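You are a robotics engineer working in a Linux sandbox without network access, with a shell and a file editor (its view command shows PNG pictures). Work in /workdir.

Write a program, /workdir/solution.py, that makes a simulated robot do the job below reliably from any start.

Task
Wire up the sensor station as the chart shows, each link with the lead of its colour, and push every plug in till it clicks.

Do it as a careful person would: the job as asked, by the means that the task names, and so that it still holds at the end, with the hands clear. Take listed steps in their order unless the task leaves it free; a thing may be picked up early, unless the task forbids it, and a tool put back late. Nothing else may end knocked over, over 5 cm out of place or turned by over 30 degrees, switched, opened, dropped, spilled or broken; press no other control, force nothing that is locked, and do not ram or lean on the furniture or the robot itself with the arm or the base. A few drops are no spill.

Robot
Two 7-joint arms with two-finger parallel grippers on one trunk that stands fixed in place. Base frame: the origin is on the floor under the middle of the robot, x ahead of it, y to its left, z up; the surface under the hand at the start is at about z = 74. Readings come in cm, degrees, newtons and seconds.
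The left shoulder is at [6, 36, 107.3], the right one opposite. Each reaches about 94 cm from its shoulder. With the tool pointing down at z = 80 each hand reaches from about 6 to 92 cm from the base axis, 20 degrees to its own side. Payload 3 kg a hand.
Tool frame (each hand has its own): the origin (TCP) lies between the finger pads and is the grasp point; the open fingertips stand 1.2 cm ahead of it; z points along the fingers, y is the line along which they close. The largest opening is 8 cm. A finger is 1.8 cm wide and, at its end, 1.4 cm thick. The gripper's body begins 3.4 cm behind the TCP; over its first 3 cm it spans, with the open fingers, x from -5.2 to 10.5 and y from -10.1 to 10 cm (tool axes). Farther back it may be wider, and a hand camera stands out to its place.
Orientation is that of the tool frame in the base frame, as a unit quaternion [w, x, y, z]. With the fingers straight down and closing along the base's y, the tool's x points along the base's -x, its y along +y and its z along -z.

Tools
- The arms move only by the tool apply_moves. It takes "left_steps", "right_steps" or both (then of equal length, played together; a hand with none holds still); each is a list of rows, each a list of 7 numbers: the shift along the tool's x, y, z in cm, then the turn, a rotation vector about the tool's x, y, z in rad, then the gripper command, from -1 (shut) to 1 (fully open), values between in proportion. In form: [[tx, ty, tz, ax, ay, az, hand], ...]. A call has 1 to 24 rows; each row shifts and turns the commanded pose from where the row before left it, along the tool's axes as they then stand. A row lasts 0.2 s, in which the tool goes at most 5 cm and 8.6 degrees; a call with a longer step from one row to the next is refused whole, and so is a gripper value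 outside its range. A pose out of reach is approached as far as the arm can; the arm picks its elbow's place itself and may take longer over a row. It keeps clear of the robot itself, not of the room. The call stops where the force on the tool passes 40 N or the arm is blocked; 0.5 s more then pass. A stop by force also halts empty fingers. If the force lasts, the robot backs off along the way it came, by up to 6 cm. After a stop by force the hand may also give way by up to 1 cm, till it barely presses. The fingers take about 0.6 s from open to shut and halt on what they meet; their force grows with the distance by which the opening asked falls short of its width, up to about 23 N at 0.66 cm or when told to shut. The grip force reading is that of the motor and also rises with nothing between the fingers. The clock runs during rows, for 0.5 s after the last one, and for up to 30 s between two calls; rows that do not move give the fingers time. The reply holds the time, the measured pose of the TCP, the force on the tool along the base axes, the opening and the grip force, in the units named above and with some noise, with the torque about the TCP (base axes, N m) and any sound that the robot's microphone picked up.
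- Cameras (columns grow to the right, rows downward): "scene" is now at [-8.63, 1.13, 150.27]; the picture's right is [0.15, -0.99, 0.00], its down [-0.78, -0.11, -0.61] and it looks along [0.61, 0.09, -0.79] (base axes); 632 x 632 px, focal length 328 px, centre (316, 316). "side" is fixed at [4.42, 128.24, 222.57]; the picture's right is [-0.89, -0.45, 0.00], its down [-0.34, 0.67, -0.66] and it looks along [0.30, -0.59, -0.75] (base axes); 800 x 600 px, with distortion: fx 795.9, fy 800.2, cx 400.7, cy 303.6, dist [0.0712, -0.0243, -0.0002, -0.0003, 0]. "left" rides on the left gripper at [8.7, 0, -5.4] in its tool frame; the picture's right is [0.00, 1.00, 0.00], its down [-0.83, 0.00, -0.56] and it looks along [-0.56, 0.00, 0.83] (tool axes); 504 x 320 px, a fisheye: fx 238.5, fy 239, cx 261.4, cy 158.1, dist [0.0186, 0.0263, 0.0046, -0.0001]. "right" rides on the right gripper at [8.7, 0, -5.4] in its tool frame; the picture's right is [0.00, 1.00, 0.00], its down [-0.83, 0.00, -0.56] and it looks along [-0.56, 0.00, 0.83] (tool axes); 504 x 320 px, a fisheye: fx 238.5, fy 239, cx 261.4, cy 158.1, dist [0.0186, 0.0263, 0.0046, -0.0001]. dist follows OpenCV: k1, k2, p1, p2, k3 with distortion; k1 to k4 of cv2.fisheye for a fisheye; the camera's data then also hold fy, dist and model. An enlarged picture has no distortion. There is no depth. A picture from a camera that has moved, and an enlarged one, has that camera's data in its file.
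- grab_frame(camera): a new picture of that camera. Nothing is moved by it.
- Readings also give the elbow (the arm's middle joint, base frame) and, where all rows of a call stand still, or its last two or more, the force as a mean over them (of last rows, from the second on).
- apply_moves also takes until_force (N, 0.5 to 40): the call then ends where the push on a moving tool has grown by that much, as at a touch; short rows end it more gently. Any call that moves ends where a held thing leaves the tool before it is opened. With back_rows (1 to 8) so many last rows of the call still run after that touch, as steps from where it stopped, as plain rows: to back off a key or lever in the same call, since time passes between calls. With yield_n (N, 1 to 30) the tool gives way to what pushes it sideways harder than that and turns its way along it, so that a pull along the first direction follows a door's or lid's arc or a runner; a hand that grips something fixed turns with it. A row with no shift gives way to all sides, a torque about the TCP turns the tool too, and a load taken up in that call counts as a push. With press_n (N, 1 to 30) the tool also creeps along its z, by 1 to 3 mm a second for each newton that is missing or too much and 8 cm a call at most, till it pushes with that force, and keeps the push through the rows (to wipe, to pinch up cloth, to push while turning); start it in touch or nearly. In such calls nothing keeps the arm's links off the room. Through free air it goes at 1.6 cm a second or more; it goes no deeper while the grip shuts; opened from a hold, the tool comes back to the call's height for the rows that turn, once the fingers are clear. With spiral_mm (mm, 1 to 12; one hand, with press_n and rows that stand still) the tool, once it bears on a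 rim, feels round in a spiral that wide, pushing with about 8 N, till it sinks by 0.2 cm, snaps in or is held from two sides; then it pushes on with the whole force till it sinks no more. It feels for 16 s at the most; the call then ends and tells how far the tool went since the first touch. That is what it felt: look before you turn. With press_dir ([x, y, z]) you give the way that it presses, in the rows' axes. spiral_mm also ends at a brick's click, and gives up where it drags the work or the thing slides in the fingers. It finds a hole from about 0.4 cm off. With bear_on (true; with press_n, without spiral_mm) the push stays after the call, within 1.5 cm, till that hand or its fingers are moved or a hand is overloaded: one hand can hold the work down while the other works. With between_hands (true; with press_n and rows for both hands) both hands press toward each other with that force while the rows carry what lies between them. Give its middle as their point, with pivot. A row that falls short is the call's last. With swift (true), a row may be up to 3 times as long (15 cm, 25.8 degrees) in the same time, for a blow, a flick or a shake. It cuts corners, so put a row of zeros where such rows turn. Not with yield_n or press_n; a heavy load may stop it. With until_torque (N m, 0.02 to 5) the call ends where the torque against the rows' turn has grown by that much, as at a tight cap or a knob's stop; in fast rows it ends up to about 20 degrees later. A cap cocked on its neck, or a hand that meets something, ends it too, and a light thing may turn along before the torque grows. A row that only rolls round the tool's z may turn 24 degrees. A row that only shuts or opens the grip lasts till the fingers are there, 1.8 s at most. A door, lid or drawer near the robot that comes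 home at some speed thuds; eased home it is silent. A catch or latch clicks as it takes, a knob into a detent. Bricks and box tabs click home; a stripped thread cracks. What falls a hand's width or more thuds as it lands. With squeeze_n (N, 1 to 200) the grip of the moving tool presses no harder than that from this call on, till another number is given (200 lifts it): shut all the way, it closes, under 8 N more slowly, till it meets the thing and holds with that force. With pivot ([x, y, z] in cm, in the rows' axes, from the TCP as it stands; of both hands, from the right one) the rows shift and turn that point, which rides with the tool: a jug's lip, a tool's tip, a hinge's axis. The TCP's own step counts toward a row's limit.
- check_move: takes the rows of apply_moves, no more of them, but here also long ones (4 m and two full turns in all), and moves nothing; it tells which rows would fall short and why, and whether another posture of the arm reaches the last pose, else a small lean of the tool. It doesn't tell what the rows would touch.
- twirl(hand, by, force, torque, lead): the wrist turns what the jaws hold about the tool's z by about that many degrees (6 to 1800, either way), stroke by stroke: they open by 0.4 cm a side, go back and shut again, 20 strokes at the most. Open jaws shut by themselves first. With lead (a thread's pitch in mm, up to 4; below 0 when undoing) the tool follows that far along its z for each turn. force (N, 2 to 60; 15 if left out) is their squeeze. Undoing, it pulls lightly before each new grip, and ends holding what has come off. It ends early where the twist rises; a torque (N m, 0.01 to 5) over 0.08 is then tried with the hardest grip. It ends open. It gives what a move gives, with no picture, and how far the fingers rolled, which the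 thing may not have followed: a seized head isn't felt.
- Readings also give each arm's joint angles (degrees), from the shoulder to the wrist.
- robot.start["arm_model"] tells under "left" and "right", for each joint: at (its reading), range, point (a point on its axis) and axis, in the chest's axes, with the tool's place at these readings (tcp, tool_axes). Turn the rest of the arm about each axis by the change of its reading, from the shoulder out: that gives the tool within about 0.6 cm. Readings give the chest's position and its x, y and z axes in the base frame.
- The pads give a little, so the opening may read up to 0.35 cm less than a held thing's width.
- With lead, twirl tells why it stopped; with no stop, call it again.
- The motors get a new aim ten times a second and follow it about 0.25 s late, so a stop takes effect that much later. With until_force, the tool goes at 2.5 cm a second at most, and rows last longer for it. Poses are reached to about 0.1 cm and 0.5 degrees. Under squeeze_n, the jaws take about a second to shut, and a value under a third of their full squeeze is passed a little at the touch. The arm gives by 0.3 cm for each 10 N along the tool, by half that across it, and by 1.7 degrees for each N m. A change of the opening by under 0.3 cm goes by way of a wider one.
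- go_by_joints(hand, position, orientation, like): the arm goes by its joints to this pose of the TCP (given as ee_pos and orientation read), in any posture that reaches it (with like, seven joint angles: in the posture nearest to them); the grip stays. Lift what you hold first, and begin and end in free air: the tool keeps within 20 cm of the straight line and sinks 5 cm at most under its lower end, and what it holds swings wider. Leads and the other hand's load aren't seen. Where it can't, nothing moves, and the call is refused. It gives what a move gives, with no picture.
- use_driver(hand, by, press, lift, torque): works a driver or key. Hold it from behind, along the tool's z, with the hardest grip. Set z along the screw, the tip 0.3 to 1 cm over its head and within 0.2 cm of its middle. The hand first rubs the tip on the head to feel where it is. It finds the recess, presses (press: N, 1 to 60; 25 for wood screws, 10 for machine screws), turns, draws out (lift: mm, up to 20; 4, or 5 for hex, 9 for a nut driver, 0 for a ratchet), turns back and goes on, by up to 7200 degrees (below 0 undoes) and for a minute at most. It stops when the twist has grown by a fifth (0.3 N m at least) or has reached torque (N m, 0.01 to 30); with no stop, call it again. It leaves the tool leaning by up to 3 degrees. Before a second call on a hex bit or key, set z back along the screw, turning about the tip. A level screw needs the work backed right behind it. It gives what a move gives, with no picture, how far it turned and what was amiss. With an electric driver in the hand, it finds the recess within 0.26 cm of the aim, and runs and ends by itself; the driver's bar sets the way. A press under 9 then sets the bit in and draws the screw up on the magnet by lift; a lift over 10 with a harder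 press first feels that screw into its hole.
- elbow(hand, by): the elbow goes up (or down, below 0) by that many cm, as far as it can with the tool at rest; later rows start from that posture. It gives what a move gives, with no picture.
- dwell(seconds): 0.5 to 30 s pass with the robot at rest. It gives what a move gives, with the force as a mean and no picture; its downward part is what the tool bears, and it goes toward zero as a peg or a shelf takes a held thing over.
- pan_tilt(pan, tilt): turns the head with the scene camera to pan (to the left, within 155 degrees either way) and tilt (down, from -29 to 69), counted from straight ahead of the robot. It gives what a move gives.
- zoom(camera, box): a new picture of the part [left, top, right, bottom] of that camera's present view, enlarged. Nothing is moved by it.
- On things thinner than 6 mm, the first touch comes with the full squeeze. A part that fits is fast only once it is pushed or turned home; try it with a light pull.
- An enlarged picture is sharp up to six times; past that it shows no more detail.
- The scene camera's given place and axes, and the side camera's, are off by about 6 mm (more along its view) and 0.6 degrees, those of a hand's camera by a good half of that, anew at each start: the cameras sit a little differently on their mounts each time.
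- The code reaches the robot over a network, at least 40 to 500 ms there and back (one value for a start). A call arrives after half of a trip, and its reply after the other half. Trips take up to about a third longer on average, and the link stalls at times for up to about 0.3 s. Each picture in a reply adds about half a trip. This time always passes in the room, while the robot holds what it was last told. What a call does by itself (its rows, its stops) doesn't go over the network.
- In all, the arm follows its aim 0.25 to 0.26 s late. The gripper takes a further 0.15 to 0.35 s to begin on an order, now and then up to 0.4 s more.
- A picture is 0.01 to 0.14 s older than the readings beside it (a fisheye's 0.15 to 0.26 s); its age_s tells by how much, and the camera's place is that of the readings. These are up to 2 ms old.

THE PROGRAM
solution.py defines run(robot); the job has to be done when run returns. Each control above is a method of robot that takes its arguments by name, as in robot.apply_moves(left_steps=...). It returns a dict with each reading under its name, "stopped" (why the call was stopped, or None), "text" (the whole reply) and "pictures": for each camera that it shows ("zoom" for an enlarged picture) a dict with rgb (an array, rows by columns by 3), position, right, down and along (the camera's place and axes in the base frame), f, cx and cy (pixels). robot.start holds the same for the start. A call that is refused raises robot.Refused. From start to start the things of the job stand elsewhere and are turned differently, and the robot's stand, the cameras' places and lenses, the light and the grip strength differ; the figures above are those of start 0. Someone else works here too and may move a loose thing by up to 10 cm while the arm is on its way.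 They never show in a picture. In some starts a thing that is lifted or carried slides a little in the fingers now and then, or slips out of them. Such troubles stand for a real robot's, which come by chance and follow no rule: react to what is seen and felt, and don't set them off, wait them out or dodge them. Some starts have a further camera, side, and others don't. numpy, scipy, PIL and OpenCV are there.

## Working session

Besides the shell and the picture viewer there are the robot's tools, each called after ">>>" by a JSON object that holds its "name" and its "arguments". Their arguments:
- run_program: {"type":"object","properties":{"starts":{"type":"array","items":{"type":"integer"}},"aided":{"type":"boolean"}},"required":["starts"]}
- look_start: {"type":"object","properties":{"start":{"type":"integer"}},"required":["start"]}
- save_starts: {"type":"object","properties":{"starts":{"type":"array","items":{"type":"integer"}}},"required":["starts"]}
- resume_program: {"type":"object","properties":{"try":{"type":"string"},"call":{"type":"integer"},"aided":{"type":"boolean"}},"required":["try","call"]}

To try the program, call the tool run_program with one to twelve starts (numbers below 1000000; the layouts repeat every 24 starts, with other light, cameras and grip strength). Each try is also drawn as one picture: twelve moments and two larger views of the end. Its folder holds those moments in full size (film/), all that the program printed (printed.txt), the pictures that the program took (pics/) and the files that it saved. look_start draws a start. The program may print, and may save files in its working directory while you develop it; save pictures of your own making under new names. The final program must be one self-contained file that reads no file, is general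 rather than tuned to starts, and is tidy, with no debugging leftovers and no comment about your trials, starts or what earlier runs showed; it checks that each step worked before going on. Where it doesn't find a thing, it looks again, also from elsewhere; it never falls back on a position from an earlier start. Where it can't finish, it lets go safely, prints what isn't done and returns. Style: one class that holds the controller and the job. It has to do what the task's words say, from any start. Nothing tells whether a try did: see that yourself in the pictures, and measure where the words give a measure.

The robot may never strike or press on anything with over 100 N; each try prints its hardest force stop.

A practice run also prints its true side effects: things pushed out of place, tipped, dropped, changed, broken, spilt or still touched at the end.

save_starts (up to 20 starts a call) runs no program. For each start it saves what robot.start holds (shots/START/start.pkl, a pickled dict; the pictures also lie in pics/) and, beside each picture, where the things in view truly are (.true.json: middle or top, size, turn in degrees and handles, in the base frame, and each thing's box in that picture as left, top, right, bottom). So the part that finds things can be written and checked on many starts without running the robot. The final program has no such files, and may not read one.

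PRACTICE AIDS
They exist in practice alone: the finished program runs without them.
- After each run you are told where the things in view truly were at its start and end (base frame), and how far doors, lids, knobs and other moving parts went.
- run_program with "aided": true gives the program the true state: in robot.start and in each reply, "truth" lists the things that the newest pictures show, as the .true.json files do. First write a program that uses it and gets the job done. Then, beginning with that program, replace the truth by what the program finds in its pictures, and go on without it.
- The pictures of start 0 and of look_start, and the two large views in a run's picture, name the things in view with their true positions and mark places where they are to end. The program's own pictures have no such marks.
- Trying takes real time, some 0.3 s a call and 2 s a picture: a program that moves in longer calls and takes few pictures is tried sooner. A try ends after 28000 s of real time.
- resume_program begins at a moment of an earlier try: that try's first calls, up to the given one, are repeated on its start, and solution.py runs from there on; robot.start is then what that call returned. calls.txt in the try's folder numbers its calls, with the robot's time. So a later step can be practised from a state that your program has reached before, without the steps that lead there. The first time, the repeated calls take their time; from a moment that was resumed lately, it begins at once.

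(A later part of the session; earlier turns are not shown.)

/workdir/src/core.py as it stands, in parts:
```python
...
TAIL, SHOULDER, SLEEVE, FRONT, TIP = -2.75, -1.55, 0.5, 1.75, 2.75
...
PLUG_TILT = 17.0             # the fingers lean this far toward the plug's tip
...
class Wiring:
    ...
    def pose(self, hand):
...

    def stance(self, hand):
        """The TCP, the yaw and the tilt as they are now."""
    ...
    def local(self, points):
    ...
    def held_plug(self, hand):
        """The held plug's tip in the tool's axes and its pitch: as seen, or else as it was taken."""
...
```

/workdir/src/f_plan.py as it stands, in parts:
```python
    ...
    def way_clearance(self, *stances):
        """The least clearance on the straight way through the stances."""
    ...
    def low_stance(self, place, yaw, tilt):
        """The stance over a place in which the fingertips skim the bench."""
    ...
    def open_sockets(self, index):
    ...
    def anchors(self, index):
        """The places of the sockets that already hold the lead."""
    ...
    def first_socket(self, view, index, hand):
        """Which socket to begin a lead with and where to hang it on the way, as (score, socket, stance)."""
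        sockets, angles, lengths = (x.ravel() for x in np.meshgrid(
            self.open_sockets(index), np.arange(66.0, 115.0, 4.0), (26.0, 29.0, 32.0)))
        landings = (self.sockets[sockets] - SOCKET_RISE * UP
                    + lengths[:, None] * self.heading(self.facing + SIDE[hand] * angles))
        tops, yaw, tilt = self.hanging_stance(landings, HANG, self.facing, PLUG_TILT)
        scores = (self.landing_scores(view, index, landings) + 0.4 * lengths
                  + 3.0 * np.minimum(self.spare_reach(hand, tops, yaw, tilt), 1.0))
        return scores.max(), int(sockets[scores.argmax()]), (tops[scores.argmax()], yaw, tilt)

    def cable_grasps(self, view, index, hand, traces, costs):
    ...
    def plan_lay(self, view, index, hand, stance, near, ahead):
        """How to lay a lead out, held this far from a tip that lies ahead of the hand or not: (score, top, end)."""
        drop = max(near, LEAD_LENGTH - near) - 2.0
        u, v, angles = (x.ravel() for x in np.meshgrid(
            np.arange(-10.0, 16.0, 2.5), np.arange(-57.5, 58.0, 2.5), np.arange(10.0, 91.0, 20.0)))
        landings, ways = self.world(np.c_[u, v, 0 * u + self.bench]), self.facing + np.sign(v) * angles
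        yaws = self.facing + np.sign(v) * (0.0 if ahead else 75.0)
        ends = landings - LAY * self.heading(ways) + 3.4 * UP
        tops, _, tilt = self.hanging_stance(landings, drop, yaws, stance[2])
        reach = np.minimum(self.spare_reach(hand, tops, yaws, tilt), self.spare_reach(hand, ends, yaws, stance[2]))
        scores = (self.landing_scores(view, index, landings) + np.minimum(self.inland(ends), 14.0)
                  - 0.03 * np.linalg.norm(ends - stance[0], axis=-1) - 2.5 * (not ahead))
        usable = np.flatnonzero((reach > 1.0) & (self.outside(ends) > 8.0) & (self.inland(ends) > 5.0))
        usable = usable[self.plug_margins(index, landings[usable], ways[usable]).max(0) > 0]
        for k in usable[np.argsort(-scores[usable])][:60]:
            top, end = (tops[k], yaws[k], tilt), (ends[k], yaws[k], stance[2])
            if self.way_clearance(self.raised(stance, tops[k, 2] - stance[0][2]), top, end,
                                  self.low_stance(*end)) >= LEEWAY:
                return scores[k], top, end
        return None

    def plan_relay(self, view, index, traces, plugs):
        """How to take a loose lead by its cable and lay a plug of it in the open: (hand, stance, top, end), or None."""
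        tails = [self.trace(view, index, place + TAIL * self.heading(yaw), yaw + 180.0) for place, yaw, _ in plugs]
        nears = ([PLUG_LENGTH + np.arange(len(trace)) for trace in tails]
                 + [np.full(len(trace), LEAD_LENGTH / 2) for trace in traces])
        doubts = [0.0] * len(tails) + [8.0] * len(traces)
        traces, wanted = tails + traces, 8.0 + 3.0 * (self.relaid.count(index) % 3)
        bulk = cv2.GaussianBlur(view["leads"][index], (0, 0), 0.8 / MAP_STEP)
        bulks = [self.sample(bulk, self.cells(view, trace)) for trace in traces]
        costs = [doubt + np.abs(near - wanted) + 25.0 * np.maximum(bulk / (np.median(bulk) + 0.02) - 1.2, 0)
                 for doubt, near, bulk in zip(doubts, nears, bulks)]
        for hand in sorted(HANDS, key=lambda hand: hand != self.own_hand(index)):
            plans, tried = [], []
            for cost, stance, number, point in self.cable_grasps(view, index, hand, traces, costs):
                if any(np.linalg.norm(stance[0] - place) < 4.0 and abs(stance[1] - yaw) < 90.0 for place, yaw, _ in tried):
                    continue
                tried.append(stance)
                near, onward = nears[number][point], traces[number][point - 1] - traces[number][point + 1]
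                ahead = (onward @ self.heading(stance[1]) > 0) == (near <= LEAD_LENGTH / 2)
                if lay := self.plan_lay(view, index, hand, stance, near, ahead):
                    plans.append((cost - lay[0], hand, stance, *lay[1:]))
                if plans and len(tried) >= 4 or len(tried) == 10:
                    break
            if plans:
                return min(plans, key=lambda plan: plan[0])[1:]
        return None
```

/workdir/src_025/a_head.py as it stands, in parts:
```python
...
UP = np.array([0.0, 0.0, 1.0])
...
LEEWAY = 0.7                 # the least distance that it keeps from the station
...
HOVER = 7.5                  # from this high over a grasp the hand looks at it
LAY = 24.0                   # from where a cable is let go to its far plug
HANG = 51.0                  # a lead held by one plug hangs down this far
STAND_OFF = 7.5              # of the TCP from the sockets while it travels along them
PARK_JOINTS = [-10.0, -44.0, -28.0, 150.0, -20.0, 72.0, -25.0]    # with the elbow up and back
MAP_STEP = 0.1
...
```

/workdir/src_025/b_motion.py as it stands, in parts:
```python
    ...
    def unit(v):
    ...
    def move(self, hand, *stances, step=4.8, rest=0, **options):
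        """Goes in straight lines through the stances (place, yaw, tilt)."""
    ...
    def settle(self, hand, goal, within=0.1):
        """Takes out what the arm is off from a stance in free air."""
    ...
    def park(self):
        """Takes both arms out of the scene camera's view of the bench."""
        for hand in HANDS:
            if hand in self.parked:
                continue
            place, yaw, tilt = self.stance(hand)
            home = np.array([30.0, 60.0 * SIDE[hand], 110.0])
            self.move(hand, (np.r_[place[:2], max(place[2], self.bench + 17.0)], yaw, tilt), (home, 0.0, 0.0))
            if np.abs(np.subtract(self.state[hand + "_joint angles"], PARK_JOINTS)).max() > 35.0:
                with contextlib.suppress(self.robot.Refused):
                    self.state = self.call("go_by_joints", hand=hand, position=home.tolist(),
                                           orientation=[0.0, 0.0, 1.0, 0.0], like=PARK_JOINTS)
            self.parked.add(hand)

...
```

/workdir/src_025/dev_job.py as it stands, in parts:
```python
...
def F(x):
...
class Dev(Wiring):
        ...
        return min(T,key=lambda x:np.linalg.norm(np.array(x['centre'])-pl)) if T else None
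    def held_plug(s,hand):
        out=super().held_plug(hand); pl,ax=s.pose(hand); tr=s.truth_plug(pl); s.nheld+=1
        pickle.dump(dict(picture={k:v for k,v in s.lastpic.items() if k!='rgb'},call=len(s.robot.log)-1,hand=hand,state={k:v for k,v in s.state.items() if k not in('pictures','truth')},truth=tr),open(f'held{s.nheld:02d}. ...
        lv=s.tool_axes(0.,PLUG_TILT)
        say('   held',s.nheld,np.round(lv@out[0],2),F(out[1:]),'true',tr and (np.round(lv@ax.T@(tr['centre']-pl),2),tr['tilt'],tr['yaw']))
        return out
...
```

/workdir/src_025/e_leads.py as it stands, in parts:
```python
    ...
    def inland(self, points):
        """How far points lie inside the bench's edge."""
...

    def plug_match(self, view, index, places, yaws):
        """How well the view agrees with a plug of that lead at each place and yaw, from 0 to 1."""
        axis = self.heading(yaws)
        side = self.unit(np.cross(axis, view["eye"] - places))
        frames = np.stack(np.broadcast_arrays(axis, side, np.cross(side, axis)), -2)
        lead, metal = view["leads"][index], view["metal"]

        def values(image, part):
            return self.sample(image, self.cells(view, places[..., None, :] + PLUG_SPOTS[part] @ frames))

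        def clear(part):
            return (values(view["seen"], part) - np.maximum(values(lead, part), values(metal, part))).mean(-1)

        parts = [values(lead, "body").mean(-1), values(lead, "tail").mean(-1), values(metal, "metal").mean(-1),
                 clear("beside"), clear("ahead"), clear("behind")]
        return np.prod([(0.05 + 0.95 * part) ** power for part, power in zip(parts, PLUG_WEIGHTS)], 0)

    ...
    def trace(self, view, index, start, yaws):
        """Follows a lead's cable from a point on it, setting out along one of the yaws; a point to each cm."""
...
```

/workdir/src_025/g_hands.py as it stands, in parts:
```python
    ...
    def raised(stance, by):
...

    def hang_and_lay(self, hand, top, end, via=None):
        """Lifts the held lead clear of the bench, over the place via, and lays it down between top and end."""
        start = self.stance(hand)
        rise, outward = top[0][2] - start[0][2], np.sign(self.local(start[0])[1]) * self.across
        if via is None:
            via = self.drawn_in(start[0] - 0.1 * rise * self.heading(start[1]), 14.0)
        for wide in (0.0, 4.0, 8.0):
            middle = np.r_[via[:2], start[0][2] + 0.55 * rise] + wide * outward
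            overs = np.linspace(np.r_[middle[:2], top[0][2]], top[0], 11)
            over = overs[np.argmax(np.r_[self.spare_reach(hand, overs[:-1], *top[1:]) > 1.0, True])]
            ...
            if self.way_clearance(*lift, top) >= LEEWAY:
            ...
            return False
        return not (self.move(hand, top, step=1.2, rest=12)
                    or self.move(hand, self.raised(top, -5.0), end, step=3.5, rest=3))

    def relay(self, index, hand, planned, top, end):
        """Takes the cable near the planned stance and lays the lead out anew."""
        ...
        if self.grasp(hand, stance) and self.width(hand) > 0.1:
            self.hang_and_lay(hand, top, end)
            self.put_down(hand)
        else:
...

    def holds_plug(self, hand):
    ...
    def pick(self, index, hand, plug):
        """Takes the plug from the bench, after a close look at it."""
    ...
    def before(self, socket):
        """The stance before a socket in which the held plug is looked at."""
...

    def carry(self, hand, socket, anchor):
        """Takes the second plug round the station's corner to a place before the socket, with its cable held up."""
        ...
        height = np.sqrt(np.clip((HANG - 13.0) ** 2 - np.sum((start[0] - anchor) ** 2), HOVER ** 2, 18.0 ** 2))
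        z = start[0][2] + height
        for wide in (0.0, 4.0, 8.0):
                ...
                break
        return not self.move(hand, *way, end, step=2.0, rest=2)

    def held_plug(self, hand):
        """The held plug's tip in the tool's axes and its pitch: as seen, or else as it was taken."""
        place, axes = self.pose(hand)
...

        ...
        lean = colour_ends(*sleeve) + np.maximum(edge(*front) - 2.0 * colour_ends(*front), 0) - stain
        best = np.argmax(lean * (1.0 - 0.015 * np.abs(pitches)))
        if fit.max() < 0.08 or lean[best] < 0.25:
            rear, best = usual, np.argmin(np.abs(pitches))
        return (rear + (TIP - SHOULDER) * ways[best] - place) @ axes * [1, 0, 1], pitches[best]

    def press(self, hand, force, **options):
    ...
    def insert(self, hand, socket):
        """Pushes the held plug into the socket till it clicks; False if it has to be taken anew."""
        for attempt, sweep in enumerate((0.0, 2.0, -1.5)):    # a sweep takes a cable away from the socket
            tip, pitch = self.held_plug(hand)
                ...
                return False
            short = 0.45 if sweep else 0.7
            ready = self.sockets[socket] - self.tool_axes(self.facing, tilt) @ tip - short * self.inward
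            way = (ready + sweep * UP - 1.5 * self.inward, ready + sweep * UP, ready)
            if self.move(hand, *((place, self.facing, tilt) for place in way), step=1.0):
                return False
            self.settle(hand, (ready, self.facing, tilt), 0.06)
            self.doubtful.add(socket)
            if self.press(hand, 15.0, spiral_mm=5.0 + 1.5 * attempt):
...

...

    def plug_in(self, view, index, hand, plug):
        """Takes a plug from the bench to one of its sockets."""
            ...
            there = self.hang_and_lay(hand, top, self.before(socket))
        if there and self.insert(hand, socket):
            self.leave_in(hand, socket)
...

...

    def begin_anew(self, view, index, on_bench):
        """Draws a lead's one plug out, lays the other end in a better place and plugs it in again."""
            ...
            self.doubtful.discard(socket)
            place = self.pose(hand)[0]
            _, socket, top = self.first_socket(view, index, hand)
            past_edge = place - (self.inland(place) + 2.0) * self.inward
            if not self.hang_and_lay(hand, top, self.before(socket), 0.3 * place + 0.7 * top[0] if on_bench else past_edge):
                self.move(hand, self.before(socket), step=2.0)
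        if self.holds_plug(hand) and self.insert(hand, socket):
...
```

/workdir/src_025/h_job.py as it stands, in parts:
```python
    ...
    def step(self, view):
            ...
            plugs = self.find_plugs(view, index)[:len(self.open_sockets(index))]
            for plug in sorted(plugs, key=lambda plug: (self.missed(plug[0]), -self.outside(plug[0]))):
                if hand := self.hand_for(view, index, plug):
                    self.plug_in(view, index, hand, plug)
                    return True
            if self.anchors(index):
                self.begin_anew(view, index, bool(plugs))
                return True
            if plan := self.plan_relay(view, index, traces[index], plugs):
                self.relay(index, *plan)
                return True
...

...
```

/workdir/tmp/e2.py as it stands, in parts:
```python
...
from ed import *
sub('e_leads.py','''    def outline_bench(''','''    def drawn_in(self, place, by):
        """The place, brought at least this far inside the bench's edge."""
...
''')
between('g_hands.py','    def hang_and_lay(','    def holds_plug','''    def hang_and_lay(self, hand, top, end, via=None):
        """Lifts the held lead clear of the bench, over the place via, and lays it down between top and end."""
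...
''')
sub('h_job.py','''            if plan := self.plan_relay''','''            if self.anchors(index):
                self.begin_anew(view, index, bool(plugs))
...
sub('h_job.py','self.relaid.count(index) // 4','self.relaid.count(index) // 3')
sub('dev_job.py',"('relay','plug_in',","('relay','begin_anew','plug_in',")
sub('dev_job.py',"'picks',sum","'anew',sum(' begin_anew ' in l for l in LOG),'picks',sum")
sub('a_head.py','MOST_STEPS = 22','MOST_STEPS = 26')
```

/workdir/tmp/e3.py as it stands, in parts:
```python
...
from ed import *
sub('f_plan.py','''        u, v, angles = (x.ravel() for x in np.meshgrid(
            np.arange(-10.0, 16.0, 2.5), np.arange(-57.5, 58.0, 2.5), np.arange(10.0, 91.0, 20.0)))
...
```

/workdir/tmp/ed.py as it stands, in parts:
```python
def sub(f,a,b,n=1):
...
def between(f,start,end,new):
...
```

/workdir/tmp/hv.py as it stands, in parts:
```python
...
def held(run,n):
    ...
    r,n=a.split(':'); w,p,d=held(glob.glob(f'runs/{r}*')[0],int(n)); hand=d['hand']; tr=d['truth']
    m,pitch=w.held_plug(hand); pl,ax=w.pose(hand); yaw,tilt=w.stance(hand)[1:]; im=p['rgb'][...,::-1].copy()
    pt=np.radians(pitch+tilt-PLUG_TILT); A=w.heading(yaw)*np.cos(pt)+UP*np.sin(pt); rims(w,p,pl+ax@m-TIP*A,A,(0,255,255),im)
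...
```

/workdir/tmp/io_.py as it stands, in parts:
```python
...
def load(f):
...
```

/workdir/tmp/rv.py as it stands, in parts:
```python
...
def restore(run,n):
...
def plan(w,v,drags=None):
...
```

View /workdir/tmp/b.png

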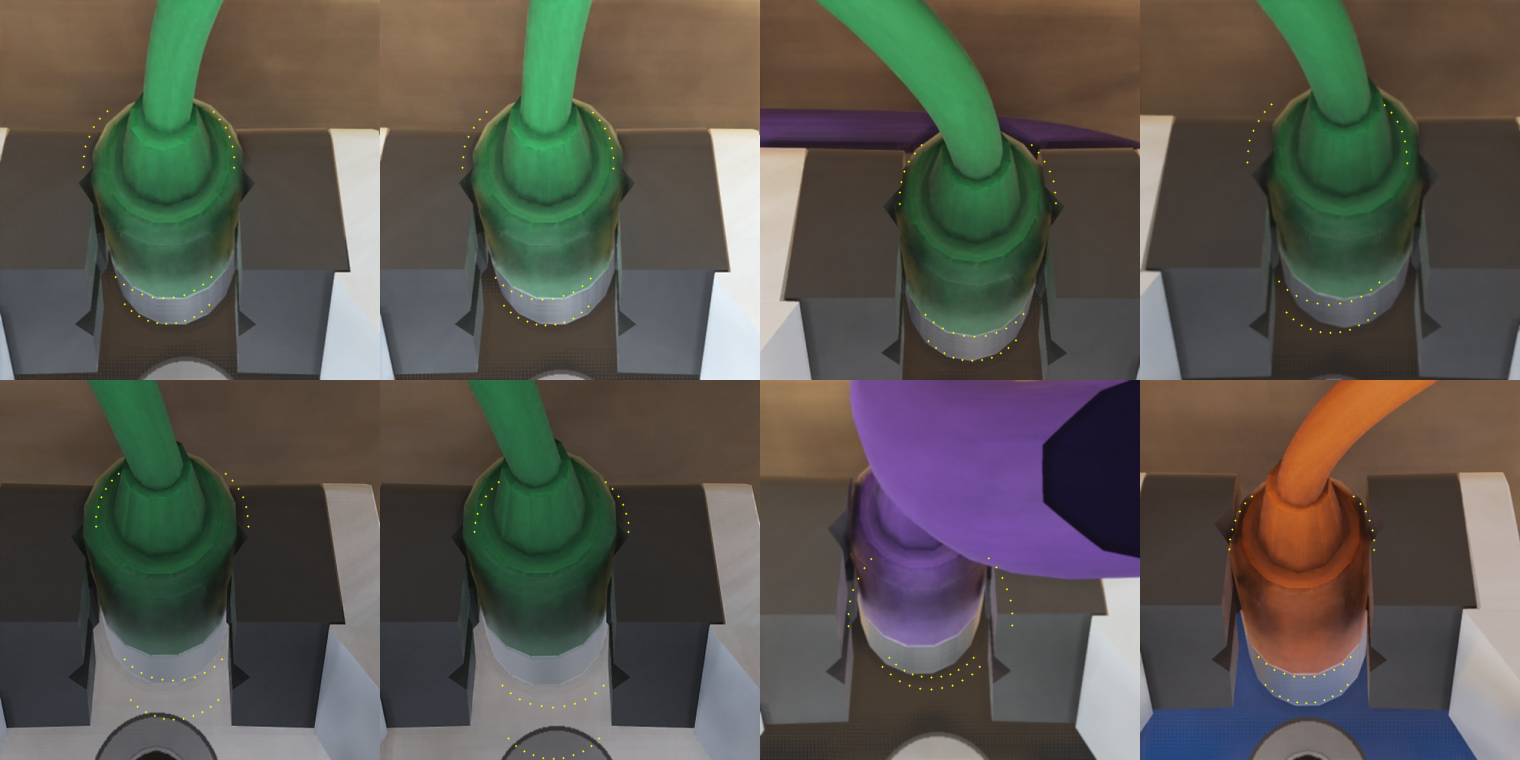

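View /workdir/tmp/a.png

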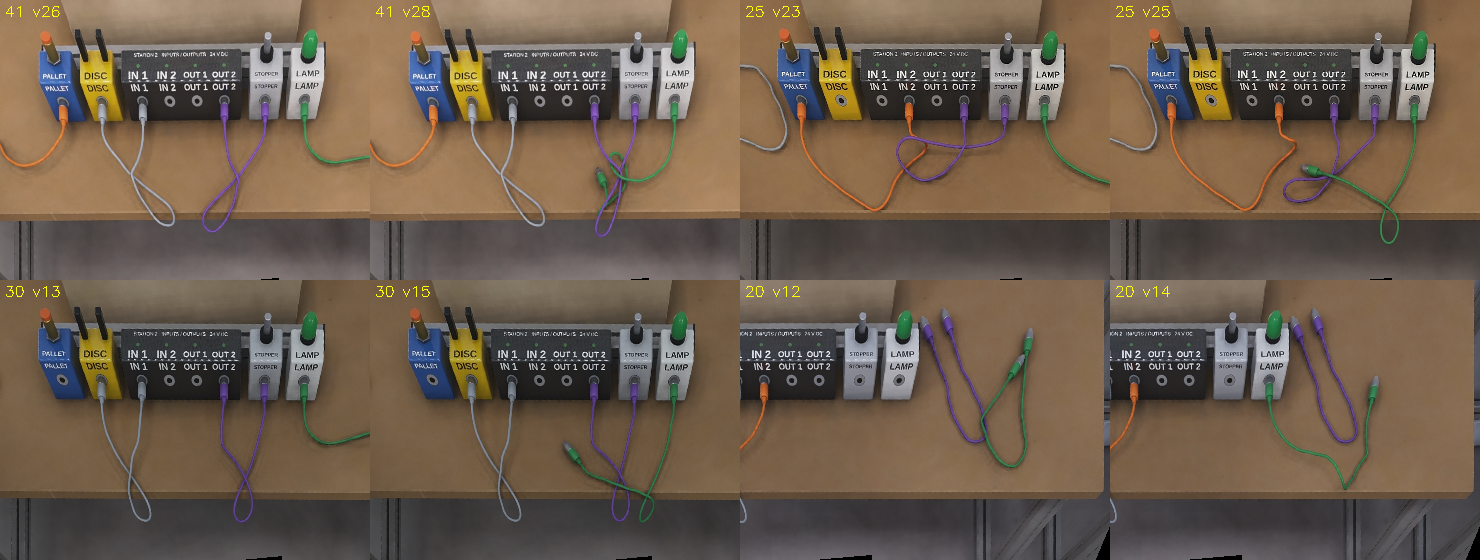

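```bash
cd /workdir && python3 - <<'E'
import pickle,re,glob,numpy as np
L=pickle.load(open('/workdir/runs/025_start130/log.pkl','rb'))
for i in list(range(190,200)):
    n,kw,r=L[i]
    if 'right_steps' in kw: print(i,len(kw['right_steps']),kw.get('press_n'),r['right_ee_pos'],r['right_force'],r['right_joint angles'],r['right_elbow'],(r.get('stopped') or '')[:200])
print([l for l in L[197][2]['text'].splitlines() if not re.match('left|right|chest|head|time',l)])
L=pickle.load(open('/workdir/runs/025_start130/log.pkl','rb'))
for i in list(range(236,246)):
    n,kw,r=L[i]
    if 'right_steps' in kw: print(i,len(kw['right_steps']),kw.get('press_n'),r['right_ee_pos'],r['right_force'],r['right_joint angles'],r['right_elbow'],(r.get('stopped') or '')[:200])
R=[]
for f in glob.glob('runs/02[45]*/steps.txt')+glob.glob('runs/019*/steps.txt'):
    for l in open(f):
        m=re.match(r'\s+held (\d+) \[(.*?)\] \((.*?)\) true \(array\(\[(.*?)\]\), (\d+)',l)
        if m: R.append((float(m[3]),int(m[5])-90,float(m[2].split()[2]),float(m[4].split(',')[2]),float(m[4].split(',')[0]),f[5:-10],m[1]))
A=np.array([r[:5] for r in R]); print(len(A),'true pitch',np.percentile(A[:,1],[0,1,5,50,95,99,100]),'true z',np.percentile(A[:,3],[0,1,5,50,95,99,100]),'true x',np.percentile(A[:,4],[0,1,5,50,95,99,100]))
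print([r for r in R if abs(r[1])>2][:20]); print(sum(abs(A[:,0]-A[:,1])>4),'bad estimates')
E
```

```text
190 24 None [57.65, 7.41, 83.7] [-0.2, -0.7, -1.0] [163.7, -75.3, -105.0, 102.1, -96.2, 71.1, 87.2] [38.35, -37.03, 113.16] 
191 6 None [61.39, 7.46, 77.25] [-0.2, -0.1, 0.2] [163.8, -98.6, -96.3, 93.6, -116.0, 81.1, 79.9] [38.17, -36.94, 101.67] 
193 6 None [61.62, 7.4, 77.48] [0.2, 0.0, 0.5] [163.7, -98.4, -96.1, 93.4, -115.8, 81.1, 79.7] [37.91, -36.96, 102.15] 
194 1 None [62.05, 7.3, 77.72] [-0.2, 0.1, -0.4] [163.7, -98.4, -95.9, 92.9, -115.6, 80.8, 79.4] [38.31, -37.08, 101.76] 
195 1 None [62.26, 7.29, 77.72] [-0.6, -0.1, -0.6] [163.8, -98.4, -95.9, 92.5, -115.5, 80.8, 79.1] [38.39, -36.94, 101.71] 
196 1 None [62.47, 7.2, 77.81] [-0.6, 0.0, -0.1] [163.8, -98.3, -95.8, 92.3, -115.4, 80.8, 78.9] [38.39, -36.94, 101.71] 
197 3 15.0 [62.79, 7.06, 77.9] [0.3, 0.2, -1.0] [163.8, -98.2, -95.7, 91.9, -115.2, 80.7, 78.5] [38.36, -36.68, 102.02] 
198 4 None [59.3, 7.26, 77.88] [0.2, -0.2, 0.3] [163.0, -91.2, -101.2, 97.8, -110.1, 76.7, 84.7] [38.59, -37.61, 105.02] 
199 3 None [61.52, 7.49, 77.31] [-0.4, 0.6, 0.5] [163.7, -98.7, -96.2, 93.5, -116.0, 81.0, 80.0] [38.2, -36.8, 101.6] 
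[]
236 3 None [61.64, 7.56, 77.48] [-0.5, 0.0, -0.8] [44.0, 47.8, -6.0, 97.2, -16.2, 23.2, 54.7] [27.48, -16.38, 122.19] 
238 5 None [64.74, 7.66, 78.52] [0.4, -0.1, 0.1] [41.3, 49.9, -4.7, 91.5, -15.2, 25.8, 51.2] [28.51, -17.3, 121.24] 
239 1 None [64.67, 7.63, 78.55] [0.9, -0.2, 0.2] [41.9, 49.8, -5.2, 91.4, -15.3, 26.4, 52.0] [28.45, -17.04, 121.57] 
240 1 None [64.78, 7.53, 78.59] [-0.3, 0.4, 0.6] [41.3, 49.8, -4.7, 91.1, -15.0, 27.0, 51.3] [28.45, -17.15, 121.51] 
241 1 None [64.77, 7.53, 78.6] [0.2, 0.2, -0.4] [41.5, 49.7, -5.0, 91.5, -15.4, 26.3, 51.3] [28.59, -17.16, 121.41] 
242 3 15.0 [66.37, 7.37, 78.81] [-0.1, -0.6, -0.3] [39.8, 51.3, -4.0, 88.0, -14.5, 28.0, 49.0] [29.2, -17.4, 120.73] stopped in row 3 (right hand): it sank and bears again, or is held from two sides; the commanded pose is now the measured one
243 5 None [66.37, 7.37, 78.81] [-0.1, 0.2, -0.2] [39.8, 51.3, -4.0, 88.0, -14.5, 28.0, 49.0] [29.2, -17.4, 120.73] 
244 4 None [64.46, 7.38, 86.27] [0.0, 1.0, 0.1] [40.9, 40.5, -3.8, 95.0, -14.4, 32.0, 49.0] [26.53, -18.88, 126.01] 
245 18 None [29.87, -60.02, 110.12] [-0.4, 0.4, 0.0] [-1.0, -49.8, -36.4, 148.9, -27.6, 76.5, -19.7] [-14.13, -40.47, 132.76] 
319 true pitch [-10.    -4.    -1.     0.     5.     8.64  10.  ] true z [-1.1    -0.9782 -0.911  -0.77   -0.629  -0.509  -0.46  ] true x [0.47   0.5618 0.65   0.94   1.222  1.4582 1.51  ]
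[(-1.0, 4, -0.45, -0.78, 1.13, '024_start46', '3'), (4.5, 4, -0.39, -0.72, 0.98, '024_start46', '5'), (9.5, 9, -0.12, -0.66, 1.09, '024_start46', '7'), (-9.5, -10, -0.86, -0.5, 0.47, '024_start47', '4'), (6.5, 6, -0.44, -0.84, 0.73, '024_start44', '1'), (7.0, 7, -0.25, -0.77, 0.96, '025_start133', '2'), (4.0, 3, -0.55, -0.84, 0.96, '025_start129', '3'), (5.5, 5, -0.38, -0.75, 1.1, '025_start129', '8'), (3.5, 3, -0.69, -0.8, 0.91, '024_start45', '1'), (4.5, 5, -0.56, -0.72, 0.86, '024_start75', '2'), (2.0, 3, -0.64, -0.72, 0.9, '025_start134', '5'), (7.5, 10, -0.36, -0.73, 1.1, '025_start134', '8'), (4.5, 7, -0.64, -0.84, 0.77, '024_start40', '1'), (4.0, 4, -0.63, -0.77, 0.89, '024_start40', '3'), (4.0, 3, -0.38, -0.7, 0.95, '024_start115', '2'), (5.0, 5, -0.3, -0.64, 1.46, '025_start141', '4'), (1.5, 4, -0.41, -0.5, 1.35, '025_start141', '6'), (4.5, 5, -0.43, -0.78, 0.86, '025_start141', '12'), (7.5, 7, -0.41, -1.0, 1.1, '025_start141', '17'), (3.5, 5, -0.68, -0.95, 0.78, '025_start141', '18')]
18 bad estimates
```

```bash
cd /workdir && python3 - <<'E'
import pickle,re,glob,numpy as np
from scipy.spatial.transform import Rotation as R
m=pickle.load(open('shots/0/start.pkl','rb'))['arm_model']; print([[j['range'] for j in m[h]['joints']] if 'joints' in m[h] else m[h] for h in m if h in('right',)])
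n=0
for f in sorted(glob.glob('runs/02[45]*/log.pkl')):
    L=pickle.load(open(f,'rb'))
    for h in('left','right'):
        flipped=False; prev=None
        for i,(nm,kw,r) in enumerate(L):
            if h+'_joint angles' not in r: continue
            q=r[h+'_joint angles']; p=r[h+'_ee_pos']
            now=q[1]<-10 and p[0]>55 and abs(q[0])>90
            if now and not flipped and prev: print(f[5:-8],h[0],i,nm[:5],np.round(prev[1]).astype(int),np.round(prev[0][:3]).astype(int),'->',np.round(p).astype(int),np.round(q[:3]).astype(int)); n+=1
            flipped=now or (flipped and p[0]>40); prev=(q,p)
print(n)
E
```

```text
[{'at': [19.11, 5.82, 4.95, 108.36, -0.55, 65.84, 24.23], 'range': [[-164.0, 164.0], [-99.0, 99.0], [-164.0, 164.0], [6.0, 174.0], [-164.0, 164.0], [-33.0, 179.0], [-209.0, 119.0]], 'point': [[6.0, -36.0, 0.0], [6.0, -36.0, 0.0], [9.03, -34.95, 31.44], [16.52, -31.6, 30.6], [51.58, -15.89, 22.41], [51.58, -15.89, 22.41], [59.6, -12.28, 11.71]], 'axis': [[0.0, 0.0, 1.0], [-0.3273, 0.9449, 0.0], [0.0959, 0.0332, 0.9948], [-0.4072, 0.9133, 0.0088], [0.8319, 0.3748, -0.4093], [-0.4108, 0.9117, 0.0], [0.0, 0.0, -1.0]], 'slides': [False, False, False, False, False, False, False], 'tcp': [59.6, -12.28, 1.71], 'tool_axes': [[-1.0, -0.0004, 0.0], [-0.0004, 1.0, 0.0], [0.0, 0.0, -1.0]]}]
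024_start103 l 206 apply [ 30  60 110] [ 16 -63 -47] -> [77 54 83] [ 134  -56 -140]
024_start103 l 230 apply [ 30  60 110] [ 24 -69 -50] -> [76 58 83] [ 121  -63 -127]
024_start103 l 277 apply [ 30  60 110] [ 14 -60 -46] -> [78 51 83] [ 135  -56 -138]
024_start115 l 84 apply [ 30  60 110] [ 14 -59 -46] -> [76 54 83] [ 131  -52 -141]
024_start115 r 175 apply [ 30 -60 110] [ 22 -68 -49] -> [ 76 -31  83] [ 139  -57 -129]
024_start25 l 238 apply [ 30  60 110] [ 18 -63 -48] -> [76 47 83] [ 136  -51 -139]
024_start37 l 137 apply [ 30  60 110] [  8 -55 -42] -> [73 69 83] [ 117  -59 -136]
024_start37 l 157 apply [ 30  60 110] [ 18 -63 -48] -> [70 53 83] [ 115  -60 -121]
024_start37 l 185 apply [ 64  40 118] [ 68 -32 -65] -> [ 82  62 118] [ 117  -49 -110]
024_start37 l 195 apply [ 30  60 110] [ 23 -68 -50] -> [56 35 83] [ 104  -49 -118]
024_start37 l 342 apply [ 30  60 110] [ 15 -60 -47] -> [66 30 86] [ 139  -33 -136]
024_start37 l 363 apply [ 30  60 110] [ 22 -68 -49] -> [66 30 87] [ 130  -40 -126]
024_start37 l 447 apply [ 30  60 110] [ 22 -68 -50] -> [69 51 83] [ 106  -62 -118]
024_start37 r 384 apply [ 30 -60 110] [ 16 -62 -46] -> [ 62 -12  83] [ 138  -55 -122]
024_start40 l 124 apply [ 67  46 128] [ 59 -26 -62] -> [ 80  63 129] [ 112  -39 -112]
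024_start40 l 137 apply [ 30  60 110] [ 22 -68 -49] -> [71 59 83] [ 122  -53 -133]
024_start40 l 223 apply [ 30  60 110] [ 15 -61 -46] -> [84 53 82] [ 141  -66 -138]
024_start40 r 170 apply [ 65 -24 115] [ 126   17 -117] -> [ 87 -42 115] [ 140  -42 -127]
024_start40 r 245 apply [ 30 -60 110] [ 22 -68 -50] -> [ 56 -39  83] [ 106  -47 -114]
024_start40 r 343 apply [ 30 -60 110] [ 16 -62 -47] -> [ 68 -30  83] [ 139  -43 -136]
024_start44 l 299 apply [ 30  60 110] [ 10 -56 -43] -> [74 63 83] [ 121  -57 -136]
024_start44 r 210 apply [ 30 -60 110] [ 21 -67 -49] -> [ 80 -42  83] [ 142  -60 -134]
024_start45 l 124 apply [ 30  60 110] [ 16 -62 -47] -> [76 53 82] [ 129  -55 -136]
024_start45 l 147 apply [ 30  60 110] [ 22 -67 -49] -> [68 56 82] [ 113  -52 -129]
024_start45 r 264 apply [ 70 -38 128] [ 70 -20 -65] -> [ 88 -39 129] [ 142  -40 -122]
024_start46 l 133 apply [ 64  39 118] [ 120   21 -128] -> [ 76  61 118] [ 117  -23 -131]
024_start46 l 144 apply [ 30  60 110] [ 24 -69 -50] -> [68 49 82] [ 118  -49 -128]
024_start47 l 240 apply [ 30  60 110] [ 17 -63 -47] -> [65 46 83] [ 116  -49 -124]
024_start47 l 261 apply [ 31  60 110] [ 25 -69 -50] -> [75 45 83] [ 128  -56 -128]
024_start47 r 83 apply [ 30 -60 110] [ 14 -61 -46] -> [ 80 -44  84] [ 138  -57 -137]
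024_start47 r 218 apply [ 30 -60 110] [ 10 -56 -44] -> [ 77 -55  83] [ 133  -53 -142]
024_start66 l 209 apply [ 63  52 118] [ 44 -18 -57] -> [ 81  71 118] [ 123  -46 -128]
024_start66 l 297 apply [ 30  60 110] [ 10 -58 -44] -> [73 62 83] [ 124  -52 -141]
024_start66 l 321 apply [ 30  60 110] [ 17 -64 -48] -> [67 70 83] [ 106  -57 -130]
024_start66 r 101 apply [ 30 -60 110] [ 20 -67 -49] -> [ 72 -17  83] [ 154  -57 -128]
024_start75 l 170 apply [ 30  60 110] [ 10 -56 -44] -> [57 38 83] [ 135  -24 -146]
024_start75 r 326 apply [ 30 -60 110] [ 22 -68 -49] -> [ 74 -24  83] [ 148  -54 -131]
025_start123 l 269 apply [ 30  60 110] [  8 -55 -43] -> [78 62 83] [ 129  -58 -141]
025_start123 l 291 apply [ 30  60 110] [ 23 -68 -50] -> [71 63 83] [ 112  -58 -126]
025_start125 l 131 apply [ 66  54 129] [ 57 -26 -65] -> [ 83  62 129] [ 123  -42 -118]
025_start125 l 143 apply [ 30  60 110] [ 22 -67 -49] -> [77 62 83] [ 115  -75 -116]
025_start125 r 263 apply [ 30 -60 110] [ 20 -65 -49] -> [ 79 -41  83] [ 141  -56 -136]
025_start127 r 107 apply [ 30 -60 110] [ 17 -62 -47] -> [ 72 -37  83] [ 140  -48 -136]
025_start127 r 128 apply [ 30 -60 110] [ 22 -69 -50] -> [ 82 -35  82] [ 143  -65 -129]
025_start130 r 178 apply [ 30 -60 110] [ 22 -67 -49] -> [ 87 -29  83] [ 158  -71 -132]
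025_start133 l 217 apply [ 30  60 110] [  6 -54 -41] -> [72 72 83] [ 118  -57 -140]
025_start133 l 240 apply [ 30  60 110] [ 13 -60 -46] -> [69 53 83] [ 118  -53 -127]
025_start133 l 259 apply [ 30  60 110] [ 10 -57 -44] -> [65 62 83] [ 114  -48 -133]
025_start133 l 308 apply [ 30  60 110] [ 15 -61 -46] -> [75 60 83] [ 126  -55 -139]
025_start133 r 122 apply [ 30 -60 110] [ 21 -67 -49] -> [ 83 -20  83] [ 164  -75 -124]
025_start134 l 162 apply [ 30  60 110] [ 18 -63 -47] -> [79 53 83] [ 134  -57 -138]
025_start134 l 188 apply [ 30  60 110] [ 25 -71 -50] -> [76 51 83] [ 124  -61 -126]
025_start134 r 222 apply [ 65 -35 128] [ 56 -26 -48] -> [ 86 -44 129] [ 136  -36 -124]
025_start136 l 102 apply [ 30  60 110] [ 21 -67 -49] -> [81 62 83] [ 127  -70 -128]
025_start136 l 108 apply [ 30  60 110] [ 20 -64 -48] -> [81 62 83] [ 128  -68 -130]
025_start136 l 114 apply [ 30  60 110] [ 19 -63 -48] -> [74 59 83] [ 122  -61 -128]
025_start136 l 238 apply [ 30  60 110] [ 19 -65 -49] -> [66 43 83] [ 122  -42 -131]
025_start136 r 148 apply [ 68 -33 128] [ 126   17 -128] -> [ 87 -39 129] [ 145  -36 -128]
025_start136 r 447 apply [ 30 -60 110] [ 22 -68 -50] -> [ 82 -35  83] [ 151  -65 -130]
025_start138 l 274 apply [ 30  60 110] [  9 -56 -43] -> [68 66 83] [ 105  -57 -128]
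025_start138 l 299 apply [ 30  60 110] [ 17 -62 -48] -> [70 67 83] [ 115  -53 -135]
025_start139 r 330 apply [ 69 -37 128] [ 71 -25 -63] -> [ 80 -43 128] [ 115  -27 -107]
025_start141 l 166 apply [ 70  51 128] [ 73 -31 -75] -> [ 83  62 128] [ 120  -47 -110]
025_start141 l 179 apply [ 30  60 110] [ 22 -68 -50] -> [66 33 86] [ 126  -40 -126]
025_start141 l 489 apply [ 30  60 110] [ 23 -69 -49] -> [80 61 83] [ 119  -80 -112]
025_start141 r 399 apply [ 30 -60 110] [ 11 -57 -45] -> [ 80 -40  83] [ 141  -57 -138]
66
```

```bash
cd /workdir && cat > tmp/he.py <<'E'
import sys,os; sys.path[:0]=['src','tmp']
from hv import *
from multiprocessing import Pool
def one(f):
    run,n=os.path.dirname(f),int(f[-6:-4]); w,p,d=held(run,n); tr=d['truth']; h=d['hand']
    m,pitch=w.held_plug(h); pl,ax=w.pose(h); yaw,tilt=w.stance(h)[1:]
    tp=tr['tilt']-90-(tilt-PLUG_TILT); a=np.radians(tr['tilt']-90); tipz=tr['centre'][2]+TIP*np.sin(a)
    return (run[5:8]+'_start'+run[14:]+':'+str(n),tr['name'][:3],round(pl[1]),pitch,round(tp,1),round((pl+ax@m)[2]-tipz,2))
if __name__=='__main__':
    with Pool(2) as P: R=P.map(one,sorted(f for a in('019','024','025','026') for f in glob.glob(f'runs/{a}*/held*.pkl')))
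    e=np.array([r[3]-r[4] for r in R]); z=np.array([r[5] for r in R])
    print(len(R),'pitch err',np.percentile(e,[1,5,50,95,99]).round(1),'n>4',(abs(e)>4).sum(),'tip z',np.percentile(z,[1,5,50,95,99]).round(2),'n>.35',(abs(z)>.35).sum())
    for r,x in zip(R,e):
        if abs(x)>4 or abs(r[5])>.4: print(*r)
E
time python3 tmp/he.py
```

```text
319 pitch err [-6.3 -3.   0.4  1.5  6.9] n>4 19 tip z [-0.23 -0.14  0.04  0.24  0.61] n>.35 11
019_start32:6 gre 8 3.5 9.8 -0.42
019_start42:10 ora 43 -5.0 -0.0 -0.17
019_start51:1 gre -8 -8.0 -0.0 -0.53
024_start103:8 gre 18 -10.0 -0.2 -0.16
024_start37:2 ora 18 -4.5 -0.1 -0.08
024_start37:7 gre 31 -5.0 1.1 0.09
024_start45:8 pur -6 -5.5 0.2 -0.22
024_start46:3 gre 26 -1.0 4.0 0.14
024_start66:4 gre 17 -4.0 0.1 0.04
025_start120:6 gre -13 7.0 1.0 0.48
025_start120:7 gre -13 13.5 1.1 1.08
025_start120:8 gre -13 8.0 0.9 0.52
025_start127:1 gre -13 7.5 0.2 0.54
025_start130:5 gre -13 6.5 1.0 0.62
025_start134:3 pur -6 -3.5 1.0 -0.21
025_start136:3 gre -13 3.5 0.1 0.41
025_start138:1 pur 5 -3.0 2.2 -0.19
025_start139:6 pur 2 -17.0 0.1 -0.24
025_start141:7 gre -13 12.5 0.6 0.97
025_start141:9 gre -13 5.5 -0.1 0.77
real	0m33.235s
user	0m47.116s
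sys	0m14.777s
```

```bash
cd /workdir && python3 - <<'E'
import sys; sys.path[:0]=['tmp']
from ed import *
sub('b_motion.py',"PARK_JOINTS)).max() > 35.0:","PARK_JOINTS)).max() > 10.0:")
sub('a_head.py',"[-10.0, -44.0, -28.0, 150.0, -20.0, 72.0, -25.0]","[-12.0, -45.0, -28.0, 150.0, -20.0, 72.0, -26.0]")
sub('e_leads.py',"    def plug_match(",'''    def overhang(self, traces):
        """A place just past the bench's edge where the traced cable runs over it, or None."""
        ends = [end for trace in traces if self.inland(trace).max() > 5.0 for end in trace[[0, -1]]]
        end = min(ends, key=self.inland, default=None)
        if end is None or self.inland(end) > 2.0:
            return None
        normal = self.edges[np.argmax(self.edges @ np.r_[end[:2], 1.0]), :2]
        return end + (self.inland(end) + 2.5) * np.r_[normal, 0.0]

    def plug_match(''')
# planner: lays as lists of stances
sub('f_plan.py','''        """Which socket to begin a lead with and where to hang it on the way, as (score, socket, stance)."""''',
'''        """Which socket to begin a lead with and how to lay it out on the way there, as (score, socket, stances)."""''')
sub('f_plan.py',"""        return scores.max(), int(sockets[scores.argmax()]), (tops[scores.argmax()], yaw, tilt)
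""","""        socket, top = int(sockets[scores.argmax()]), (tops[scores.argmax()], yaw, tilt)
        return scores.max(), socket, [top, self.raised(top, -5.0), self.before(socket)]
""")
sub('f_plan.py',"lies ahead of the hand or not: (score, top, end).","lies ahead of the hand or not: (score, stances).")
sub('f_plan.py',"""            top, end = (tops[k], yaws[k], tilt), (ends[k], yaws[k], stance[2])
            if self.way_clearance(self.raised(stance, tops[k, 2] - stance[0][2]), top, end,
                                  self.low_stance(*end)) >= LEEWAY:
                return scores[k], top, end
""","""            arc = np.linspace(tops[k] - 4.0 * UP, ends[k], 4) - landings[k]
            arc = landings[k] + np.maximum(np.linalg.norm(arc, axis=-1, keepdims=True), LAY) * self.unit(arc)
            lay = [(tops[k], yaws[k], tilt), *zip(arc, [yaws[k]] * 4, np.linspace(tilt, stance[2], 4))]
            lifted = self.raised(stance, tops[k, 2] - stance[0][2])
            if self.way_clearance(lifted, *lay, self.low_stance(*lay[-1])) >= LEEWAY:
                return scores[k], lay
""")
sub('f_plan.py',"(hand, stance, top, end), or None","(hand, stance, lay), or None")
sub('f_plan.py',"""                if lay := self.plan_lay(view, index, hand, stance, near, ahead):
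                    plans.append((cost - lay[0], hand, stance, *lay[1:]))""","""                if found := self.plan_lay(view, index, hand, stance, near, ahead):
                    plans.append((cost - found[0], hand, stance, found[1]))""")
sub('g_hands.py','''    def hang_and_lay(self, hand, top, end, via=None):
        """Lifts the held lead clear of the bench, over the place via, and lays it down between top and end."""
        start = self.stance(hand)
''','''    def hang_and_lay(self, hand, lay, via):
        """Lifts the held lead clear of the bench, over the place via if given, and lays it down through the stances."""
        start, top = self.stance(hand), lay[0]
''')
sub('g_hands.py',"""        return not (self.move(hand, top, step=1.2, rest=12)
                    or self.move(hand, self.raised(top, -5.0), end, step=3.5, rest=3))
""","""        return not (self.move(hand, top, step=1.2, rest=12) or self.move(hand, *lay[1:], step=3.5, rest=3))
""")
sub('g_hands.py',"def relay(self, index, hand, planned, top, end):","def relay(self, index, hand, planned, lay, via):")
sub('g_hands.py',"            self.hang_and_lay(hand, top, end)\n","            self.hang_and_lay(hand, lay, via)\n")
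between('g_hands.py',"    def carry(","        z = start[0][2] + height",'''    def carry(self, hand, socket, anchors):
        """Takes the held plug round the station's corner to a place before the socket, with its cable held up."""
        start, end = self.stance(hand), self.before(socket)
        u, v, _ = self.local(start[0])
        slack = min(((HANG - 13.0) ** 2 - np.sum((start[0] - anchor) ** 2) for anchor in anchors), default=0.0)
        height = np.sqrt(np.clip(slack, HOVER ** 2, 18.0 ** 2))
''')
sub('g_hands.py',"        return not self.move(hand, *way, end, step=2.0, rest=2)\n","        return not self.move(hand, *way, end, step=2.0, rest=2, until_force=6.0)\n")
sub('g_hands.py','''    def held_plug(self, hand):
        """The held plug's tip in the tool's axes and its pitch: as seen, or else as it was taken."""''','''    def held_plug(self, hand, trust):
        """The held plug's tip in the tool's axes and its pitch; trust is the share of the seen pitch that counts."""''')
sub('g_hands.py',"""        best = np.argmax(lean * (1.0 - 0.015 * np.abs(pitches)))
        if fit.max() < 0.08 or lean[best] < 0.25:
            rear, best = usual, np.argmin(np.abs(pitches))
""","""        best = np.argmax(lean * (1.0 - 0.015 * np.abs(pitches)))
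        if fit.max() < 0.08 or lean[best] < 0.25:
            rear, trust = usual, 0.0
        best = np.argmin(np.abs(pitches - trust * pitches[best]))
""")
between('g_hands.py',"        for attempt, sweep in","            short = 0.45",'''        for attempt, (trust, sweep) in enumerate(((0.6, 0.0), (0.0, 2.0), (1.0, -1.5))):
            tip, pitch = self.held_plug(hand, trust)
            tilt = np.clip(PLUG_TILT - pitch, 5.0, 29.0)
            if not self.holds_plug(hand):
                return False
''')
sub('g_hands.py',"""ready + sweep * UP, ready)
""","""ready + sweep * UP, ready)    # sweeps a cable aside
""")
sub('g_hands.py',"""            self.settle(hand, (ready, self.facing, tilt), 0.06)
""","""            if not self.settle(hand, (ready, self.facing, tilt), 0.06):
                return False
""")
between('g_hands.py',"    def plug_in(","        if there and","""    def plug_in(self, view, index, hand, plug, via):
        \"\"\"Takes a plug from the bench to one of its sockets.\"\"\"
        if not self.pick(index, hand, plug):
            self.misses.append(plug[0])
            return
        if self.anchors(index):
            socket, there = self.open_sockets(index)[0], False
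        else:
            _, socket, lay = self.first_socket(view, index, hand)
            there = self.hang_and_lay(hand, lay, via)
        there = there or self.holds_plug(hand) and self.carry(hand, socket, self.anchors(index))
""")
sub('g_hands.py',"def begin_anew(self, view, index, on_bench):","def begin_anew(self, view, index, via):")
between('g_hands.py',"            place = self.pose(hand)[0]\n            _, socket, top","                self.move(hand, self.before(socket), step=2.0)","""            _, socket, lay = self.first_socket(view, index, hand)
            if not self.hang_and_lay(hand, lay, 0.3 * self.pose(hand)[0] + 0.7 * lay[0][0] if via is None else via):
""")
sub('h_job.py',"""            for plug in sorted(plugs,""","""            via = self.overhang(traces[index]) if len(plugs) < len(self.open_sockets(index)) else None
            for plug in sorted(plugs,""")
sub('h_job.py',"self.plug_in(view, index, hand, plug)","self.plug_in(view, index, hand, plug, via)")
sub('h_job.py',"self.begin_anew(view, index, bool(plugs))","self.begin_anew(view, index, via)")
sub('h_job.py',"self.relay(index, *plan)","self.relay(index, *plan, via)")
sub('dev_job.py',"def held_plug(s,hand):\n        out=super().held_plug(hand)","def held_plug(s,hand,trust):\n        out=super().held_plug(hand,trust)")
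E
sed -i 's/w.held_plug(h)/w.held_plug(h,1.)/' tmp/he.py; sed -i 's/w.held_plug(hand)/w.held_plug(hand,1.)/' tmp/hv.py; cat tmp/st.py; ./build.sh dev_job.py; python3 - <<'E'
import sys; sys.path[:0]=['src','tmp']
from rv import *
for r,n in (('123',1),('123',3),('123',5),('141',9),('141',11),('141',12),('141',17),('139',18),('136',33),('120',10)):
    w,v,pics,d=restore('runs/025_start'+r,n); print(r,n,F(plan(w,v))[:330])
E
```

```text
"""st.py prefix...: one line per step"""
import sys,glob,re
def r(m): return str(round(float(m.group(0))))
for p in sys.argv[1:]:
  for d in sorted(glob.glob(f'runs/{p}*')):
    print('==',d[5:]); cur=None
    for l in open(d+'/steps.txt'):
        l=l.rstrip()
        if l.startswith('#'):
            if cur: print(cur)
            l=re.sub(r' 7[3-9]\.\d\]',']',l); l=re.sub(r' [01]\.\d\d\)$',')',l) if 'plug_in' in l else l
            l=re.sub(r'-?\d+\.\d+',r,l); l=re.sub(r' t\d+','',l).replace('plug_in V','PLUG').replace('left','L').replace('right','R').replace('[','').replace(']','').replace('looks_from_hands','hands')
            cur=l
        elif 'grasp' in l: cur+=' g'+('!' if 'False' in l else '')+l.split(' w ')[1]
        elif 'press' in l: cur+=' P' if 'True' in l else ' p!'
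        elif ('hang_and' in l or ' carry' in l) and 'False' in l: cur+=' lost(w%s)'%l.split(' w ')[1]
        elif 'put_down' in l and 'PLUG' in cur: cur+=' down'
        elif 'heard' in l and l.split('heard: ')[1]!='snap': cur+=' <'+l.split('heard: ')[1]+'>'
        elif 'STOP' in l: cur=(cur or '')+' STOP:'+l.split(': ',1)[-1][:40]
        elif 'held' in l:
            m=re.search(r'\] \((-?[\d.]+)',l)
            if abs(float(m.group(1)))>4: cur+=' pitch'+m.group(1)
    print(cur)
123 1 (((relay (2 right ([70.9 -15.5 75.5] 64.91 28.00) (([82.4 -37.5 106.0] -74.72 28.00) ([82.4 -37.5 102.0] -74.72 28.00) ([73.6 -32.3 97.1] -74.72 28.00) ([62.8 -25.8 88.8] -74.72 28.00) ([58.4 -23.0 77.4] -74.72 28.00)) None))) 4.40)
123 3 (((plug (V 2 right ([81.3 -33.0 74.7] 8.99 0.99) [60.4 -52.0 74.2]))) 3.30)
123 5 (((plug (V 2 right ([81.1 -35.0 74.7] 106.43 0.99) [78.9 -52.0 74.2]))) 3.00)
141 9 (((plug (V 0 left ([66.6 50.7 74.8] 11.87 0.94) None))) 2.30)
141 11 (((anew (V 0 [47.0 33.4 74.3]))) 2.00)
141 12 (((anew (V 0 [62.6 76.1 74.3]))) 2.10)
141 17 (((anew (V 3 [47.2 -13.8 74.3]))) 1.30)
139 18 (((anew (V 2 [47.0 -6.7 74.4]))) 1.00)
136 33 (((anew (V 2 [46.9 -16.8 74.3]))) 0.50)
120 10 (((relay (3 right ([62.6 -35.9 75.4] -1.31 3.00) (([88.2 -43.6 117.0] -0.16 33.50) ([88.2 -43.6 113.0] -0.16 33.50) ([79.9 -38.4 101.2] -0.16 23.33) ([69.6 -32.2 91.6] -0.16 13.17) ([63.1 -28.0 77.4] -0.16 3.00)) None))) 2.60)
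```

```bash
cd /workdir && sed -i 's/^            l=re.sub(r. 7\[3-9\]/            l=re.sub(r"(relay \\d \\w+ \\(.*?\\)) \\((\\(.*?\\)).*(\\(\\[.*?\\))\\)",r"\\1 \\2 \\3",l).replace(" None","")\n&/' tmp/st.py && python3 tmp/st.py 025_start129 | head -4; rm -rf src_026; cp -r src src_026
```

```text
== 025_start129
#35 v1 PLUG 3 R (76 -36 16) g1.38 P
#61 v3 PLUG 3 R (72 -36 -27) g1.38 P
#87 v5 relay 2 R (86 -26 -6 15) (89 -42 125 0 42) (63 -26 0 15) g0.32
```

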